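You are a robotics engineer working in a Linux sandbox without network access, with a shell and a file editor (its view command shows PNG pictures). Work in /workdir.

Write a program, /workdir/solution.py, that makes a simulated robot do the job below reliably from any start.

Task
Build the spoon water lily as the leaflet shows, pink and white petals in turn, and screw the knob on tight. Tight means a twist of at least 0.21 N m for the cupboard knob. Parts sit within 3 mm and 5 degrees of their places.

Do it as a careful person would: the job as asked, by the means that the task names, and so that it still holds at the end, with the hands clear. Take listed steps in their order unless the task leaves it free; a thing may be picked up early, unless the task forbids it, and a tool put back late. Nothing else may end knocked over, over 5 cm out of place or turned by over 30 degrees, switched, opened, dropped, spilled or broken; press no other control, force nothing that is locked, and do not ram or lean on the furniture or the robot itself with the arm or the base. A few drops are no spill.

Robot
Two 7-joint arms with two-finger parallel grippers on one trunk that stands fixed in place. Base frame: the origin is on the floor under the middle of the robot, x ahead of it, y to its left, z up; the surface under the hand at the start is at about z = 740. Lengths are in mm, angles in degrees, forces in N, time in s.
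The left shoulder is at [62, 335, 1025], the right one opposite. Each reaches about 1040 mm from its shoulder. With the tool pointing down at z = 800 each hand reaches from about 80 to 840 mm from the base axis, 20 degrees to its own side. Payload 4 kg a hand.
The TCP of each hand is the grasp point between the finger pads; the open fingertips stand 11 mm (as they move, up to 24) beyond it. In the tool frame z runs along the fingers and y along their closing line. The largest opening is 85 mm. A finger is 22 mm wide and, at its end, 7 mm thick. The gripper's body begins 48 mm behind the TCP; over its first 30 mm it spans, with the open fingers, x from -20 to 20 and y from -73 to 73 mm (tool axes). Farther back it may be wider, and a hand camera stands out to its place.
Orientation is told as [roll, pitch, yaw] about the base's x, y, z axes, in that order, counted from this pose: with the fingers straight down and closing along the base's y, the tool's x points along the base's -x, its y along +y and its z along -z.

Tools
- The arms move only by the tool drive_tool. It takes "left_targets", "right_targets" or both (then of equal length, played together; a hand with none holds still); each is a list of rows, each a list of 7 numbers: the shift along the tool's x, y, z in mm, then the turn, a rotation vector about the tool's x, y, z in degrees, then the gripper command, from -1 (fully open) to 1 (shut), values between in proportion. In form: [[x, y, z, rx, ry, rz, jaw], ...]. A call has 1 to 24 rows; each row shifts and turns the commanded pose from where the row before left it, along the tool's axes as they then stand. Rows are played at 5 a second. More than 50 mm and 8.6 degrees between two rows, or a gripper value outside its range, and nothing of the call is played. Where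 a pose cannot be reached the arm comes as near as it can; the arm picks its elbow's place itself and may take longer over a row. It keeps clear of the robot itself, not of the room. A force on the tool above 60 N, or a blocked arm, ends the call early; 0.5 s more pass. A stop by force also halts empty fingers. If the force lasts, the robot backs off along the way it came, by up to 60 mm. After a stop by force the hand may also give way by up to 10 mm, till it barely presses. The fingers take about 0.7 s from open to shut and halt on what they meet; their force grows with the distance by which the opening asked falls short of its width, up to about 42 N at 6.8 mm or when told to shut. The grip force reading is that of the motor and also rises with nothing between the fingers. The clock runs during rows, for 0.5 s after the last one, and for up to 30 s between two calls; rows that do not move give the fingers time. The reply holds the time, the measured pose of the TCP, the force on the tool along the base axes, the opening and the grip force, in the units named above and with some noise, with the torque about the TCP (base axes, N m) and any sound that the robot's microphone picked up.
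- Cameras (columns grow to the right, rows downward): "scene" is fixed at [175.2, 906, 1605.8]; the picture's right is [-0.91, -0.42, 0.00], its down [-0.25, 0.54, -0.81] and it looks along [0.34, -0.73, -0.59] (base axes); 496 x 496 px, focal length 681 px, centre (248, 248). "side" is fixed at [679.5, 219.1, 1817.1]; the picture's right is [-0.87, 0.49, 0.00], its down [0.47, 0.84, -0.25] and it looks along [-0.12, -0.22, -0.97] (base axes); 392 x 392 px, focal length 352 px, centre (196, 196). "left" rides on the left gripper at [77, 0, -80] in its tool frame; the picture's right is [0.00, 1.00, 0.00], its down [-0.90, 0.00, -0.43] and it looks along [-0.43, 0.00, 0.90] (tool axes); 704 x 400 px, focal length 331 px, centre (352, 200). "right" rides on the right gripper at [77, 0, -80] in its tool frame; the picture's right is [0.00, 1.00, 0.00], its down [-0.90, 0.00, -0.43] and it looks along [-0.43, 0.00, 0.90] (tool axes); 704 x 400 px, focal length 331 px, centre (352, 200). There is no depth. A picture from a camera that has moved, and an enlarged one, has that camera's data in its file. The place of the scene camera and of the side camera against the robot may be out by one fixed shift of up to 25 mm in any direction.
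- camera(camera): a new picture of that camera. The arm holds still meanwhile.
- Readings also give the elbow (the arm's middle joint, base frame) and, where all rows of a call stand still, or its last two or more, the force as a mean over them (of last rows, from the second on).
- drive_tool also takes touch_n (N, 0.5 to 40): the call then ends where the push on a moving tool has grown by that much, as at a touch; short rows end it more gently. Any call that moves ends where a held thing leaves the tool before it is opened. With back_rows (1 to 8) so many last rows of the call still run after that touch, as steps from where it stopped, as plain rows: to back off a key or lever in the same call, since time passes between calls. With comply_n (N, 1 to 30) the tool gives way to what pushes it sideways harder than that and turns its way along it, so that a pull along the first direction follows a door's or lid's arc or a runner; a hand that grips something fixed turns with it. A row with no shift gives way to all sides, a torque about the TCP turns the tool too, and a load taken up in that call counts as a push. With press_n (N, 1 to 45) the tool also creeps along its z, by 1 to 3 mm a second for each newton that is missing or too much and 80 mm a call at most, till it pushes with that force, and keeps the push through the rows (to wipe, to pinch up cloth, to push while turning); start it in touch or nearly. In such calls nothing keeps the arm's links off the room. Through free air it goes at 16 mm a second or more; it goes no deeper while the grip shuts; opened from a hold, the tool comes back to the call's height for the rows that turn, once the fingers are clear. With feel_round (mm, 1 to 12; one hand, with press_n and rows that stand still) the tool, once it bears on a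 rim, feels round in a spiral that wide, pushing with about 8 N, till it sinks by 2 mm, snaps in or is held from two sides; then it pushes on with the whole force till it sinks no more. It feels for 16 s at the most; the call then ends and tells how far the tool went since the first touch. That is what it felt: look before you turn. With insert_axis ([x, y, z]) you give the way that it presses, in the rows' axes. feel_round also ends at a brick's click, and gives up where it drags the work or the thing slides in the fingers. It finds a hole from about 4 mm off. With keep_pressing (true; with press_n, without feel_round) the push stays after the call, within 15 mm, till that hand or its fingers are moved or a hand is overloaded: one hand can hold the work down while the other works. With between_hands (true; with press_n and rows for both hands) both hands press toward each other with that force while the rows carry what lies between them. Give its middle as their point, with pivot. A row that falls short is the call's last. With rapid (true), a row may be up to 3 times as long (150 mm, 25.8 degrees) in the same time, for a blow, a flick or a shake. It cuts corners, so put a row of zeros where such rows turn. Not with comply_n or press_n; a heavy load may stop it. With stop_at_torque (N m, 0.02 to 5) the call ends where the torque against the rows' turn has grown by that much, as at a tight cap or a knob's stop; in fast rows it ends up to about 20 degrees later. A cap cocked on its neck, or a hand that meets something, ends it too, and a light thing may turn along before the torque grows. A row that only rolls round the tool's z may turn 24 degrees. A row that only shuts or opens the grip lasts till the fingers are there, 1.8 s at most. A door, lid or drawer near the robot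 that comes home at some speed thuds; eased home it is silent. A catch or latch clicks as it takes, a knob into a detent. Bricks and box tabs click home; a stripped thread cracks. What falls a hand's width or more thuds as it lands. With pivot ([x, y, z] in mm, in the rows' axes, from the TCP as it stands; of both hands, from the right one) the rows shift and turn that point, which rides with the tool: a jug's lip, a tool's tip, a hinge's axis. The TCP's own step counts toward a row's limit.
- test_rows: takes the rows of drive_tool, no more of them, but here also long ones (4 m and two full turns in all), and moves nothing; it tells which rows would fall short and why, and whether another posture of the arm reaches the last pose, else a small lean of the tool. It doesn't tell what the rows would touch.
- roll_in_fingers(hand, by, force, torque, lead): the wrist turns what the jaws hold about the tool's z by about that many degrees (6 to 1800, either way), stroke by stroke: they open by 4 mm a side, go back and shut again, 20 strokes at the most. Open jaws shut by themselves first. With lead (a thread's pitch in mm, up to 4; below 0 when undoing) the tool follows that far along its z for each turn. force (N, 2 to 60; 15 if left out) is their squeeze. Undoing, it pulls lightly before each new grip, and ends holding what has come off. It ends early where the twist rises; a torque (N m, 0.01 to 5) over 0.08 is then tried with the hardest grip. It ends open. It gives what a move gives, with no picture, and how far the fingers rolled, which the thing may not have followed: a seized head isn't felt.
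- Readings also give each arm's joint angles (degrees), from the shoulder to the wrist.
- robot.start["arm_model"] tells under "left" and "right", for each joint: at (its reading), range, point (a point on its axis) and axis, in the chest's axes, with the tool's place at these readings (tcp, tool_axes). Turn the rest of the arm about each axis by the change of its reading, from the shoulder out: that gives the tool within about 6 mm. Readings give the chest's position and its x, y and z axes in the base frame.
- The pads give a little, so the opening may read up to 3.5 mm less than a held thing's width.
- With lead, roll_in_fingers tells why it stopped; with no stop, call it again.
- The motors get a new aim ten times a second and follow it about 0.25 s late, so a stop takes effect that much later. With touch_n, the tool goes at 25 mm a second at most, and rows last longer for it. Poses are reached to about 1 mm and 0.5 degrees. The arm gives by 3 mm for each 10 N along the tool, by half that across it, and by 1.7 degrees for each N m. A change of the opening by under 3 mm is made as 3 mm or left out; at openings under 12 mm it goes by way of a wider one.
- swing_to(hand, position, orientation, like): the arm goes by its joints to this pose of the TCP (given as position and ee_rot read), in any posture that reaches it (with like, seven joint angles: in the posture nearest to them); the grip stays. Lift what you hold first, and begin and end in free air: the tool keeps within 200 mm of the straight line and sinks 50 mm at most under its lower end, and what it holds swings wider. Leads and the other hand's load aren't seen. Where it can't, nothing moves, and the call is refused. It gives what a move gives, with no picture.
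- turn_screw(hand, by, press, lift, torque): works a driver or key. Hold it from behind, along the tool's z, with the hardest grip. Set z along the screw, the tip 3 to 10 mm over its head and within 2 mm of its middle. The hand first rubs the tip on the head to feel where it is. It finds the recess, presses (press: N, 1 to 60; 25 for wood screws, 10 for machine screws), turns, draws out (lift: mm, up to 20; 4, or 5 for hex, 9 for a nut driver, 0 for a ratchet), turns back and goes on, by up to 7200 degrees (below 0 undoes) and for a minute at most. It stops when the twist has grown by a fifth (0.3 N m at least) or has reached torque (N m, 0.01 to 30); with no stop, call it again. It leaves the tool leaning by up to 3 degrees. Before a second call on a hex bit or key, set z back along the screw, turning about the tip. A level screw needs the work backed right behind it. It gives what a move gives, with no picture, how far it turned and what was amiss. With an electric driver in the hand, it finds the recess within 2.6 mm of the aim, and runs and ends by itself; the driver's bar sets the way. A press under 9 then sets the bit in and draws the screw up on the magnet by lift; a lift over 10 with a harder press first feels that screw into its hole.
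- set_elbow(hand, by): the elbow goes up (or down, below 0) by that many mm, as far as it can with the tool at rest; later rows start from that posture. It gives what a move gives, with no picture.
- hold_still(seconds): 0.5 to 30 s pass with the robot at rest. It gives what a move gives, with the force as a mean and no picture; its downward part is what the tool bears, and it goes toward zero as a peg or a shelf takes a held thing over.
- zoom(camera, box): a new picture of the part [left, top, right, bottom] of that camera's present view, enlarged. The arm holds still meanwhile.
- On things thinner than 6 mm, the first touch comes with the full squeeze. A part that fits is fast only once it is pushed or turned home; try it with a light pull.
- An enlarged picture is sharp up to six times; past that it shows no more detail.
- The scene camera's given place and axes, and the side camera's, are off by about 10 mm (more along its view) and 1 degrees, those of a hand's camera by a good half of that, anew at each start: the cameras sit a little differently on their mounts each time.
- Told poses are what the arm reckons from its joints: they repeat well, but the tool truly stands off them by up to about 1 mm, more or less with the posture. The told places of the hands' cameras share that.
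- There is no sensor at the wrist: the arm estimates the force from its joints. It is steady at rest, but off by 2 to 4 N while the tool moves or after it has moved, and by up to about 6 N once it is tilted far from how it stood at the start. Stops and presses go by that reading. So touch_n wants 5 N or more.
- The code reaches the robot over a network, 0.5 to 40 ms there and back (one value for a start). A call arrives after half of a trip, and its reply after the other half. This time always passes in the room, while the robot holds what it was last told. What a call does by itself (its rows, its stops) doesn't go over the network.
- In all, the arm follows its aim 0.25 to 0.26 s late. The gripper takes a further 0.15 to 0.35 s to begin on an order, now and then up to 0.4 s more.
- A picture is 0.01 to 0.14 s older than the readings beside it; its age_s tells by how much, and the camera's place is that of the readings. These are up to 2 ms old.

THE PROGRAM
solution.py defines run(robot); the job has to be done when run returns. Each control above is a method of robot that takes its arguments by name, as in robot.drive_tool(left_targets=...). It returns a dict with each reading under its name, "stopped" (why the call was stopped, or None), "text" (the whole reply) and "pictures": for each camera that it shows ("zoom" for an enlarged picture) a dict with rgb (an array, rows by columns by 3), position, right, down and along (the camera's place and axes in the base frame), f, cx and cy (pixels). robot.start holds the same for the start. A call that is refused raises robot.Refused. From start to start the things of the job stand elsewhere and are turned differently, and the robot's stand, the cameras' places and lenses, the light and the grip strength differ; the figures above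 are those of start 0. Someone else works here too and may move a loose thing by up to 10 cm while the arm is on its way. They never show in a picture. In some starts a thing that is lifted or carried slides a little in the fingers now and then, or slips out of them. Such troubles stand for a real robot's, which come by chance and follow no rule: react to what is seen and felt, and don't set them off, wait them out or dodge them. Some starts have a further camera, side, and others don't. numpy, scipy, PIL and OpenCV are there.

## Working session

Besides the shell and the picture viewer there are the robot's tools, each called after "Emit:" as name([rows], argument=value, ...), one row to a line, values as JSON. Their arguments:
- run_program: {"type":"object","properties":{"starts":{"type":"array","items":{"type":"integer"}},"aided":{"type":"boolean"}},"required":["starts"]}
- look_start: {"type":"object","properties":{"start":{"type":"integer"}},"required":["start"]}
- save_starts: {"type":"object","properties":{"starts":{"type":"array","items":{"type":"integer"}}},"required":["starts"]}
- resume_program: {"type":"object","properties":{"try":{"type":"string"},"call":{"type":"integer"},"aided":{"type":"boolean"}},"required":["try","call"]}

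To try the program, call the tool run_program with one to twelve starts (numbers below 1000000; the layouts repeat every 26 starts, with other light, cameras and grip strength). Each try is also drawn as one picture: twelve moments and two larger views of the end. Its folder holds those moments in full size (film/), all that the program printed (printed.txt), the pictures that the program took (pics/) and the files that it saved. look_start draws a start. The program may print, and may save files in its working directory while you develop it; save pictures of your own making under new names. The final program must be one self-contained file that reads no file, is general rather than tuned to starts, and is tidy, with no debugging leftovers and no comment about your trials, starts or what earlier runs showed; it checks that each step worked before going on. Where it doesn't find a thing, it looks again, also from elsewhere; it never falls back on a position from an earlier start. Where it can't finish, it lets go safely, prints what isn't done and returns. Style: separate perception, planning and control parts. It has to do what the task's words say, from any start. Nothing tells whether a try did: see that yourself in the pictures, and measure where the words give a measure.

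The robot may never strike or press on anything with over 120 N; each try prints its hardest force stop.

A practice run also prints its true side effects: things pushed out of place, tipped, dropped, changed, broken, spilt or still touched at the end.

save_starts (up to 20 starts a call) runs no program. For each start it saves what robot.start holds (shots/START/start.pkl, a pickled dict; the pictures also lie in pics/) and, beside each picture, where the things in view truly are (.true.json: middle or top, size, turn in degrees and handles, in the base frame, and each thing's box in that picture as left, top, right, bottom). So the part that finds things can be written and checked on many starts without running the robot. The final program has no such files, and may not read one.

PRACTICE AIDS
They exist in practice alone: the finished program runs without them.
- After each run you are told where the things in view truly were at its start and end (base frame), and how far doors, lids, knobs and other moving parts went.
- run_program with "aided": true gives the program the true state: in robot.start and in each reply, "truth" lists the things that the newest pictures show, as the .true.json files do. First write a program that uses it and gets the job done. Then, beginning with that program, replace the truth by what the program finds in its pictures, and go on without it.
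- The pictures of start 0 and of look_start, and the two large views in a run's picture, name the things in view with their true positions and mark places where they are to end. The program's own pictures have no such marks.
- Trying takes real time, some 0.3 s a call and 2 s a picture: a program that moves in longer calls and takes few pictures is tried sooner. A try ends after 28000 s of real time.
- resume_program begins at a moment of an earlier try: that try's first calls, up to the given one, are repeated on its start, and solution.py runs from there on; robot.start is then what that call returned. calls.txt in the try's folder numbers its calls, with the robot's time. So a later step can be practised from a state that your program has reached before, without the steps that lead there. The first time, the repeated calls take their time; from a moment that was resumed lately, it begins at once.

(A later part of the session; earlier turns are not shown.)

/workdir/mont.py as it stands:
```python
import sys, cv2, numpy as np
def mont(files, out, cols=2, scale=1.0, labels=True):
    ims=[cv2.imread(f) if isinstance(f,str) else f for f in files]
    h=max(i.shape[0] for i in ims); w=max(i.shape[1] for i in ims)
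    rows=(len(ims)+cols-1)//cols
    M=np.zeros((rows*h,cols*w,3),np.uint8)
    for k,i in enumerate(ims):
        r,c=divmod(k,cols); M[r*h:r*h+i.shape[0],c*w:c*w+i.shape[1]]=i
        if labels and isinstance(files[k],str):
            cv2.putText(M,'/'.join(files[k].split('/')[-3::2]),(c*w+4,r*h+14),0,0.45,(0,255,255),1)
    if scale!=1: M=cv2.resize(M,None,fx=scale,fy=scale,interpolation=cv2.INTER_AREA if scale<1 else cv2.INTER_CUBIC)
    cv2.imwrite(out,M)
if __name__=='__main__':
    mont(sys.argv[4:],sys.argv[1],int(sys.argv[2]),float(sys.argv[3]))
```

```bash
cd /workdir && head -42 runs/061_start190/log.txt | cut -c1-200; for s in 180 182 184 185 186 187 188 189 191; do python lg.py -b runs/059_start$s | cut -c1-150 | grep -v ' call \|tighten\|survey'; done | head -150
```

```text
[808 1178s] TAKE right white spoon [821.3   0.2 763. ] yaw110.8 tilt168.2 pitch-175 roll-32 w0 lean36 DRAG slot None cost 8.9
[820 1219s]    close_in d=[ 0.38 -0.42  0.08] r=[0. 0. 0.] score 0.74 n142 
[829 1232s]    push pull [-17.22 -25.78   0.  ]  
[847 1247s]    review +white spoon [806.7 -21.2 762.7] yaw111.8 tilt167.2 s0.84
[847 1247s]    look_over [783.  28. 741.] []  cpu7
[847 1247s] TAKE left white spoon [806.7 -21.2 762.7] yaw111.8 tilt167.2 pitch135 roll-0 w10 lean33 CLEAR slot None cost 5.3
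[861 1280s]    close_in d=[-1.1   1.21  1.1 ] r=[3.2 1.9 1.1] score 0.80 n407 
[871 1291s]    check_hold d=[ 0.28  0.93 -0.15] r=[ 0.4 -0.4 -1. ] score 0.74 n185 
[871 1291s]    take width 10.0  
[872 1294s]    REFUSED swing_to it found no way there; nothing moved from [  15.4   65.1    0.7   30.4  -27.2   67.8 -119.7] [785.2  -1.5 905.1] {'position': array([673.1 , 173.15, 855.6 ]), 'orientat
[878 1308s]    check_hold d=[-0.06  0.08  0.06] r=[ 0.  -0.1 -0. ] score 0.76 n187 
[883 1314s]    let_go [530.7 352.9 761.5] yaw-89.7 tilt166.5  
[901 1329s]    review +white spoon [531.1 353.  761.5] yaw-90.5 tilt167.0 s0.84
[901 1329s]    look_over [531. 295. 741.] []  cpu7
[901 1329s] TAKE left white spoon [531.1 353.  761.5] yaw-90.5 tilt167.0 pitch-140 roll-0 w10 lean53 RELAY slot 7 cost 4.7
[912 1353s]    close_in d=[-0.93  0.23 -0.85] r=[-0.   0.  -0.2] score 0.80 n447 
[922 1364s]    check_hold d=[-0.16  0.94 -0.52] r=[ 0.2  0.  -0.5] score 0.82 n186 
[922 1364s]    take width 10.0  
[930 1377s]    check_hold d=[-0.03  0.02 -0.31] r=[-0.2 -0.1 -0.1] score 0.78 n184 
[935 1384s]    let_go [435.1 215.5 819.1] yaw46.6 tilt87.8  
[952 1397s]    review +white spoon [382.8 163.2 740.4] yaw44.9 tilt23.9 s0.83
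[952 1397s]    look_over [460. 241. 769.] []  cpu8
[952 1397s] TAKE left white spoon [382.8 163.2 740.4] yaw44.9 tilt23.9 pitch5 roll-0 w10 lean29 direct slot 7 cost 0.4
[962 1424s]    close_in d=[-0.16 -0.19  0.3 ] r=[-1.1 -1.3 -0.1] score 0.80 n230 
[972 1435s]    check_hold d=[ 0.16  0.43 -0.14] r=[-0.2 -0.2 -0.5] score 0.78 n43 
[972 1435s]    take width 10.0  
[977 1446s]    measure_base d=[0.34 0.21 0.51] r=[0. 0. 0.] score 0.81 n198 
[979 1448s]    check_hold d=[-0.05 -0.02  0.11] r=[ 0.1  0.1 -0.1] score 0.77 n44 
[983 1453s]    check_hold d=[-0.17 -0.03  0.16] r=[-0.   0.2 -0. ] score 0.77 n43 
[985 1454s]    measure_base d=[ 0.29 -0.04 -0.45] r=[ 0.  0. -0.] score 0.78 n192 
[992 1463s]    insert slot 7 lean 5 d=[-0.3   0.05 -0.37] r=[ 0.  -0.   0.2] F=[-2.4, 0.4, 5.7]  
[995 1467s]    let_go [582.3  26.4 769.2] yaw165.4 tilt0.1  
[997 1468s]    confirm d=[-1.47 -0.12  0.79] r=[-0.3  2.6  0.1] score 0.80 n88 
[997 1468s] TAKE left small hub [ 416.9 -166.1  740. ] yaw73.1 tilt0.0 pitch-0 roll-0 w24 lean0 direct slot None cost 0.0
[1008 1485s]    close_in d=[ 0.08 -0.07  0.01] r=[-0.2  0.1  0. ] score 0.84 n660 
[1016 1493s]    check_hold d=[-0.03  0.84  0.11] r=[ 0.3  0.1 -0.2] score 0.84 n209 
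[1016 1493s]    take width 23.5  
[1021 1498s]    measure_base d=[0.68 0.34 0.04] r=[ 0. -0.  0.] score 0.73 n61 
[1023 1499s]    check_hold d=[-0.01 -0.01 -0.04] r=[-0.   0.1  0. ] score 0.83 n209 
[1027 1503s]    check_hold d=[-0.05 -0.04 -0.03] r=[-0.1  0.1 -0.1] score 0.83 n209 
[1034 1514s]    insert slot None lean 0 d=[ 0.01 -0.14 -1.25] r=[-0.2 -0.2 -0.1] F=[-2.2, 0.9, 6.2]  
[1037 1518s]    let_go [611.8  19.2 796.4] yaw75.2 tilt0.3  
== runs/059_start180
109 l tin (465,-213) t0 p28 l33 sN c0.1 ch.65[-0.1,0.9,1.6|-1.8,1.2,-1.1] ch.60[1.9,0.8,0.7|-0.6,0.0,-0.1] in[2.5,1.3,-0.6] ok.62[-0.3,-0.0,-1.4|0.4]
154 r large (571,-484) t0 p-1 l10 sN c0.6 ch.80[-0.0,0.1,0.2|-0.7,-0.0,-3.8] in[0.2,-0.9,-0.7] ok.81[0.6,-1.4,0.2|0.4]
     321 504s PRINT Trying again: a move was stopped: stopped in row 3 (right hand): the held thing left the tool; the commanded pose is now the measu
562 l pink (429,262) t26 p5 l31 s1 c0.4
     582 837s PRINT Trying again: a swing was stopped: stopped (left hand): the held thing left the tool; the commanded pose is now the measured one.
726 l pink (867,292) t22 p-50 l28 RELAY w10 s5 c1.8 close_in!.79
     734 1027s PRINT Trying again: the arm has no room to take the pink spoon so.
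735 l pink (865,294) t23 p-60 l37 RELAY w10 s5 c3.3
831 r small (896,-278) t0 p-30 l30 sN c1.1
     859 1214s REFUSED swing_to it found no way there; nothing moved from [ -0.1 53. 3.2 45.5 -16.4 54.7 -151.8] [ 850.5 -287.4 962.2] {'position': ar
1047 r teaspoon (583,-185) t27 p-15 l12 RELAY w28 s1 c2.9
1134 l teaspoon (406,0) t28 p-0 l28 s0 c0.6 ch.70[-0.1,0.2,0.3|3.0,-0.0,0.4] in[0.2,-0.3,-1.0] ok.78[-1.2,-0.8,0.4|2.4]
1219 r knob (398,108) t0 p-0 l0 sN c0.1 ch.73[0.1,-0.1,1.4|0.8,0.3,3.8] T in[0.9,-1.9,1.1]
== runs/059_start182
106 r tin (395,-259) t0 p-11 l33 sN c0.4
     134 243s REFUSED swing_to it found no way there; nothing moved from [ 34.3 56.5 -2. 30.2 30.7 97.4 157.1] [ 671.1 -85.5 1005.5] {'position': arra
461 l white (678,249) t13 p-15 l5 s7 c3.5
     484 736s PRINT Trying again: a swing was stopped: stopped (left hand): the held thing left the tool; the commanded pose is now the measured one.
     501 750s review +white spoon [733.7 -53.8 761. ] yaw133.1 tilt166.2 s0.78
501 r stand (653,-133) t0 p-0 l0 DRAG w6 sN c6.3 me.78[0.3,-0.8,-0.2|-0.0,0.0,-4.2]
     533 809s find_lily d=[0.34 0.99 0.8 ] r=[-0.1 -0.1 -1.4] score 0.67 n466 
     547 818s drag pull [-35. -60.62 0. ] moved {'long rack': array([0., 0., 0.]), 'stand': array([-36.1, -61.6, 0. ])} 
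     557 837s LOSE teaspoon [ 507.8 -299.6 740.9] yaw13.1 tilt27.3 opening 15.5 close_in!.00
     557 837s PRINT Trying again: the teaspoon is no longer where it was.
574 r teaspoon (719,-265) t2 p-0 l2 CLEAR w8 sN c0.5 ch.60[-0.7,0.1,2.2|0.5,3.1,-0.0]
619 l white (733,-53) t166 p150 l16 CLEAR w10 sN c4.8
     670 985s review +white spoon [481.3 109.2 762.2] yaw90.0 tilt167.7 s0.84
     682 1012s LOSE teaspoon [ 509.2 -299.2 741.4] yaw13.5 tilt26.5 opening 15.5 close_in!.00
     682 1012s PRINT Trying again: the teaspoon is no longer where it was.
837 l white (862,136) t23 p21 l44 RELAY w10 s5 c3.0 ch.74[0.1,1.4,0.1|4.0,-0.1,-1.2]
934 l white (481,109) t168 p-135 l57 RELAY w10 s5 c4.4
1157 r teaspoon (755,-412) t2 p5 l5 s0 c0.8 ch.60[-0.5,0.2,2.0|-0.5,2.8,-0.3] in[0.3,-0.3,-2.3] ok.72[-1.1,-0.5,-0.8|3.3]
     1274 1777s REFUSED swing_to it found no way there; nothing moved from [-23.9 52.6 -2.9 33.7 -42. 66. -91.7] [ 859.4 -453. 1107.7] {'position': ar
1303 r teaspoon (441,-46) t27 p5 l32 s2 c0.4
     1321 1834s PRINT Trying again: a move was stopped: stopped in row 3 (right hand): the held thing left the tool; the commanded pose is now the mea
1509 r knob (460,30) t0 p-0 l0 sN c0.0 T in[0.6,-1.7,0.3]
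== runs/059_start184
235 r teaspoon (719,-186) t3 p-0 l3 CLEAR w8 sN c1.7 cl.83[-0.7,-2.5,-1.6|-4.3,0.6,-0.4] ch.70[-0.7,0.4,1.8|0.3,2.5,-0.4]
288 r pink (427,-20) t23 p5 l28 s0 c0.4
     307 475s PRINT Trying again: a move was stopped: stopped in row 3 (right hand): the held thing left the tool; the commanded pose is now the measu
1088 r teaspoon (946,-315) t28 p10 l42 RELAY w8 s3 c2.1 ch.68[-0.4,1.0,-0.0|0.3,1.1,-3.4]
1179 r disc (810,-346) t0 p-9 l10 sN c0.3 ch.80[-0.6,-0.3,2.6|-1.1,2.0,-0.6] in[-0.4,-0.8,-1.2] ok.81[-0.6,-0.8,-1.2|0.3]
1225 r knob (528,-111) t0 p-0 l0 sN c0.0 ch.75[1.2,0.7,1.3|0.1,-0.4,0.2] T in[1.4,0.6,0.4]
== runs/059_start185
  cal tilt2.4 False d=[0. 0. 0.] r=[0. 0. 0.] miss (4, (0.82)) 
123 l tin (451,-272) t0 p28 l33 sN c0.1 ch.62[-0.0,0.8,1.7|-0.8,1.1,-0.4] in[-0.6,-0.4,-1.4] ok.57[-0.5,-0.5,-0.8|0.3]
166 r large (480,-502) t0 p-0 l0 sN c0.3 ch.79[-0.1,-0.1,-0.1|-0.3,0.0,-6.0] in[-0.2,0.3,-1.4] ok.83[-0.7,0.1,-0.6|0.4]
570 l pink (756,191) t23 p-15 l8 s4 c2.2
     579 861s LOSE pink spoon [756.4 191.7 740.9] yaw65.9 tilt22.6 opening 18.7 close_in!.18
     579 861s PRINT Trying again: the pink spoon is no longer where it was.
805 r teaspoon (631,23) t24 p-0 l24 s1 c0.8
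     829 1159s PRINT Trying again: a swing was stopped: stopped (right hand): the held thing left the tool; the commanded pose is now the measured one
     848 1175s review +teaspoon [624.4 -18.4 761.5] yaw-178.1 tilt168.0 s0.84
894 r teaspoon (687,-385) t3 p10 l12 RELAY w8 s0 c1.4 cl.77[-2.6,1.5,-5.3|3.3,0.9,0.6] ch.79[0.5,0.4,3.8|0.2,0.2,-0.9]
980 l teaspoon (624,-18) t168 p170 l3 RELAY w8 s4 c5.4
     1030 1407s review +teaspoon [ 502.9 -147.2 760.9] yaw-134.8 tilt167.7 s0.84
1030 l teaspoon (502,-147) t168 p-135 l57 RELAY w8 s4 c4.6
1221 r knob (399,-93) t0 p-0 l0 sN c0.0 T in[-1.2,0.0,-0.2]
== runs/059_start186
106 r tin (446,-316) t0 p11 l33 sN c0.4 ch.65[-0.6,-0.9,1.8|2.1,0.7,0.8] in[0.1,0.2,-1.9] ok.61[-0.0,0.1,-1.3|0.3]
238 r teaspoon (698,-12) t30 p-28 l0 DRAG w0 sN c5.9
     259 421s push pull [ 31. -74.83 0. ] 
370 l teaspoon (712,-44) t32 p5 l37 CLEAR w8 sN c0.1 cl.79[0.9,-6.8,-1.5|-1.5,-1.9,7.9]
633 l pink (648,475) t23 p5 l28 s7 c0.5 ch.80[-1.3,0.1,0.2|0.4,3.8,0.3] in[0.3,0.2,-0.7] ok.81[0.9,0.0,-0.7|0.3]
1161 r teaspoon (576,-304) t166 p-140 l54 RELAY w8 s0 c4.7 ch.80[1.5,-0.1,1.0|-0.0,2.3,-0.1]
1304 r knob (439,-120) t0 p-0 l0 sN c0.0 T in[0.4,-0.5,0.2]
== runs/059_start187
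106 r stand (675,0) t0 p-0 l0 DRAG w6 sN c1.1
     138 239s find_lily d=[1.48 0.44 0.56] r=[-0. -0. -0.8] score 0.84 n173 
     152 247s drag pull [-21.65 -12.5 0. ] moved {'stand': array([-23. , -13.9, 0. ])} 
152 r tin (582,-220) t0 p28 l33 sN c0.1 in[-1.0,-0.5,-2.3] ok.58[-0.8,-0.1,-1.3|0.2]
386 l teaspoon (731,33) t27 p-40 l15 CLEAR w8 sN c0.9 cl.81[2.9,-1.5,-6.2|-2.2,-7.9,0.4]
1125 r teaspoon (802,-281) t2 p5 l4 RELAY w28 s0 c4.2
1255 r knob (450,181) t0 p-0 l0 sN c0.0 T T
== runs/059_start188
105 l tin (519,-129) t0 p28 l33 sN c0.1 in[-0.6,0.3,-2.5] ok.58[-0.1,-0.2,-1.1|0.4]
380 l white (807,391) t25 p5 l30 s6 c0.4
     390 583s LOSE white spoon [807.4 391.3 741.8] yaw-131.3 tilt24.8 opening 19.1 close_in!.35
     390 583s PRINT Trying again: the white spoon is no longer where it was.
     408 597s review +white spoon [810.7 440.7 761.6] yaw-151.8 tilt166.9 s0.84
579 l white (810,440) t167 p155 l12 RELAY w10 s6 c5.2
     627 880s review +white spoon [ 539.8 -138.3 761.1] yaw135.0 tilt166.8 s0.83
627 r white (539,-138) t167 p-135 l58 RELAY w10 s6 c4.6 close_in!.69
     639 908s PRINT Trying again: the white spoon lies otherwise than it seemed.
640 l white (539,-140) t15 p5 l20 s6 c0.7 close_in!.79
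     653 934s PRINT Trying again: the white spoon lies otherwise than it seemed.
654 r white (539,-138) t166 p-135 l59 RELAY w10 s6 c5.6 close_in!.71
     666 958s PRINT Trying again: the white spoon lies otherwise than it seemed.
667 r white (539,-140) t15 p-5 l10 s6 c1.3 close_in!.82
     678 979s PRINT Trying again: the white spoon lies otherwise than it seemed.
679 r white (537,-139) t166 p-135 l59 RELAY w10 s6 c6.6 cl.73[-0.1,1.1,-3.7|1.4,-2.6,0.5]
963 l teaspoon (466,75) t27 p-0 l27 s4 c1.4
     987 1385s REFUSED swing_to it found no way there; nothing moved from [ 7.2 21.3 -28.6 128. 79. 9. -71.2] [454.2 89. 894.1] {'position': array([67
1059 r teaspoon (808,-223) t27 p-34 l27 RELAY w8 s5 c3.9 ch.61[0.3,5.6,-0.1|10.6,-0.7,-4.9] ch.78[-0.5,4.3,1.6|10.4,-0.2,1.2]
1154 r disc (373,-249) t0 p5 l10 sN c0.6 cl.82[1.2,-2.3,-1.5|-0.0,0.0,-1.6] ch.80[1.6,-0.4,-0.7|1.0,-0.6,-0.8] in[0.3,0.3,-2.3] ok.83[-0.1,0.3,-1.8|0.
1197 l knob (489,185) t0 p-0 l0 sN c0.3 T in[-0.1,-0.7,0.3]
== runs/059_start189
111 l tin (397,117) t0 p28 l33 sN c0.1 ch.63[1.8,-0.1,0.8|-0.3,1.3,0.6] me.80[-0.9,-0.5,1.8|0.0,-0.1,-1.4] in[0.9,0.5,-1.3] ok.61[0.8,0.0,-1.3|0.3]
243 l knob (527,60) t0 p-0 l0 CLEAR w31 sN c0.0 ch.75[-0.8,0.4,2.2|-0.5,0.2,-0.4]
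552 l pink (394,458) t24 p5 l29 s0 c0.4
     571 820s REFUSED swing_to it found no way there; nothing moved from [ -3.8 38.5 -1. 100.7 20.5 63.8 28.2] [413.9 442.6 841.8] {'position': array(
633 l pink (752,463) t23 p-0 l23 s6 c0.7
     645 920s PRINT Trying again: there is less room round the pink spoon than it seemed.
1083 r disc (844,-328) t0 p-17 l20 sN c0.8 ch.69[-4.0,2.4,-7.8|2.9,5.5,0.4] in[-0.6,0.9,-4.5] ok.70[1.7,-0.7,-2.0|1.4]
1154 l knob (451,119) t0 p-0 l0 sN c0.3 ch.77[-1.1,-0.4,1.9|-0.4,0.2,-0.0] in[-0.1,-0.2,-0.1]
== runs/059_start191
345 r pink (545,211) t4 p5 l4 s6 c0.5
     356 564s PRINT Trying again: there is less room round the pink spoon than it seemed.
523 l white (702,-64) t22 p5 l27 s1 c0.4
     531 798s LOSE white spoon [702.1 -64. 740.3] yaw89.8 tilt22.3 opening 18.8 close_in!.22
     531 798s PRINT Trying again: the white spoon is no longer where it was.
     549 811s review +white spoon [413.6 157.6 762.4] yaw-34.6 tilt167.8 s0.84
549 l white (413,157) t168 p150 l18 CLEAR w10 sN c4.8
     554 824s review -teaspoon [452.4 215. 740.3] yaw-90.1 tilt27.2; +teaspoon [456.9 226.7 741.1] yaw-112.8 tilt28.0 s0.82
     593 868s review +white spoon [680.2 -2. 761.4] yaw89.3 tilt166.9 s0.84
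679 l white (650,134) t24 p-23 l0 DRAG w0 sN c6.0
     697 1012s push pull [74.95 74.95 0. ] 
757 r white (680,-2) t167 p-150 l43 RELAY w10 s1 c4.8
1073 r teaspoon (952,-303) t30 p15 l44 s4 c2.7 close_in!.81
     1085 1534s PRINT Trying again: the arm has no room to take the teaspoon so.
1086 r teaspoon (842,-401) t26 p-0 l28 RELAY w8 s1 c1.8 ch.73[-0.4,3.2,-0.2|7.2,0.1,-2.1]
1177 r teaspoon (952,-305) t27 p25 l51 RELAY w8 s4 c2.7
     1192 1679s PRINT Trying again: there is less room round the teaspoon than it seemed.
1193 r teaspoon (952,-304) t30 p25 l54 RELAY w8 s4 c3.7
1247 r teaspoon (495,150) t28 p-0 l28 s4 c0.8 close_in!.81
     1257 1784s PRINT Trying again: the arm has no room to take the teaspoon so.
1258 l teaspoon (495,150) t28 p-0 l28 s4 c1.3
     1283 1822s REFUSED swing_to it found no way there; nothing moved from [ 37.1 26.9 4.5 129.1 89.4 12.7 61. ] [469.8 150.1 839.4] {'position': arra
1350 r knob (311,-270) t0 p-0 l0 sN c2.1 me.48[-0.2,0.5,-0.0|-0.0,0.0,0.7] T in[-0.9,1.2,-1.6]
```

```bash
cd /workdir && grep -n '' runs/059_start182/log.txt | awk -F'[][ ]' '($2>=547 && $2<=575)||($2>=670 && $2<=700)' | cut -c1-170; awk -F'[][ ]' '($2>=627 && $2<=690)' runs/059_start188/log.txt | cut -c1-170; python mont.py v/m.png 3 0.75 runs/059_start182/fit_0557* runs/059_start182/fit_0682* runs/059_start188/fit_06{39,53,66}* runs/059_start188/fit_069*close*
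```

```text
102:[547 818s]    look_over [ 618. -195.  755.] []  
103:[547 818s]    drag pull [-35.   -60.62   0.  ] moved {'long rack': array([0., 0., 0.]), 'stand': array([-36.1, -61.6,   0. ])}  
104:[547 818s] TAKE right teaspoon [ 506.6 -299.2  740.2] yaw13.0 tilt27.4 pitch-0 roll-0 w8 lean27 CLEAR slot None cost 0.2
105:[557 837s]    LOSE teaspoon [ 507.8 -299.6  740.9] yaw13.1 tilt27.3 opening 15.5
106:[557 837s]    close_in FAIL score 0.00 n0 [ 507.8 -299.6  740.9] yaw13.1 tilt27.3
107:[557 837s] PRINT Trying again: the teaspoon is no longer where it was.
108:[557 837s]    at right [ 7. 58.  0. 68.  4. 81.  5.] [ 531. -293.  788.] open 15.5
109:[574 849s]    review +teaspoon [ 506.8 -299.   740.4] yaw13.1 tilt28.1 s0.82
110:[574 849s]    look_over [ 553. -289.  749.] []  
111:[574 849s] TAKE right teaspoon [ 719.4 -265.7  743.9] yaw-85.7 tilt2.2 pitch-0 roll-0 w8 lean2 CLEAR slot None cost 0.5
125:[670 985s]    review +white spoon [481.3 109.2 762.2] yaw90.0 tilt167.7 s0.84
126:[670 985s]    look_over [481. 166. 741.] []  cpu7
127:[670 985s] TAKE right teaspoon [ 506.8 -299.   740.4] yaw13.1 tilt28.1 pitch5 roll-0 w8 lean33 CLEAR slot None cost 1.1
128:[682 1012s]    LOSE teaspoon [ 509.2 -299.2  741.4] yaw13.5 tilt26.5 opening 15.5
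129:[682 1012s]    close_in FAIL score 0.00 n0 [ 509.2 -299.2  741.4] yaw13.5 tilt26.5
130:[682 1012s] PRINT Trying again: the teaspoon is no longer where it was.
131:[682 1012s]    at right [ 7. 62.  0. 61.  4. 88.  6.] [ 534. -293.  788.] open 15.5
132:[699 1025s]    review +teaspoon [ 506.9 -299.1  740.4] yaw12.9 tilt28.1 s0.82
133:[699 1025s]    look_over [ 554. -288.  751.] []  
134:[699 1025s] TAKE right teaspoon [ 506.9 -299.1  740.4] yaw12.9 tilt28.1 pitch-50 roll-0 w8 lean22 CLEAR slot None cost 1.8
[627 880s]    review +white spoon [ 539.8 -138.3  761.1] yaw135.0 tilt166.8 s0.83
[627 880s]    look_over [500. -99. 741.] []  cpu5
[627 880s] TAKE right white spoon [ 539.8 -138.3  761.1] yaw135.0 tilt166.8 pitch-135 roll-0 w10 lean58 RELAY slot 6 cost 4.6
[639 908s]    close_in FAIL score 0.69 n181 [ 540.1 -140.3  725.6] yaw134.6 tilt15.2
[639 908s] PRINT Trying again: the white spoon lies otherwise than it seemed.
[639 908s]    at right [ -6.  78. -17.  44. -24. 101. 135.] [ 551. -149.  798.] open 18.2
[640 911s] TAKE left white spoon [ 539.8 -140.4  740.2] yaw134.7 tilt14.9 pitch5 roll-0 w10 lean20 direct slot 6 cost 0.7
[650 929s]    review ~white spoon d=[-3.65 -1.57 -0.56] r=[-0.1  4.1 -0.2]
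[653 934s]    close_in FAIL score 0.79 n117 [ 539.8 -138.5  761.3] yaw135.2 tilt166.3
[653 934s] PRINT Trying again: the white spoon lies otherwise than it seemed.
[653 934s]    at left [45. 46.  0. 88.  2. 22. -2.] [ 528. -126.  813.] open 18.2
[654 936s] TAKE right white spoon [ 539.8 -138.5  761.3] yaw135.2 tilt166.3 pitch-135 roll-0 w10 lean59 RELAY slot 6 cost 5.6
[666 958s]    close_in FAIL score 0.71 n180 [ 539.8 -140.7  725.5] yaw134.8 tilt15.0
[666 958s] PRINT Trying again: the white spoon lies otherwise than it seemed.
[666 958s]    at right [ -6.  78. -17.  45. -25. 101. 136.] [ 550. -150.  799.] open 18.2
[667 961s] TAKE right white spoon [ 539.6 -140.7  740.2] yaw134.8 tilt14.9 pitch-5 roll-0 w10 lean10 direct slot 6 cost 1.3
[675 974s]    review ~white spoon d=[ 1.95 -0.43  0.49] r=[0.6 1.4 0.2]
[678 979s]    close_in FAIL score 0.82 n188 [ 537.6 -139.1  761.2] yaw134.9 tilt166.1
[678 979s] PRINT Trying again: the white spoon lies otherwise than it seemed.
[678 979s]    at right [30. 40. -0. 97. 17. 41. 92.] [ 524. -125.  814.] open 18.2
[679 981s] TAKE right white spoon [ 537.6 -139.1  761.2] yaw134.9 tilt166.1 pitch-135 roll-0 w10 lean59 RELAY slot 6 cost 6.6
```

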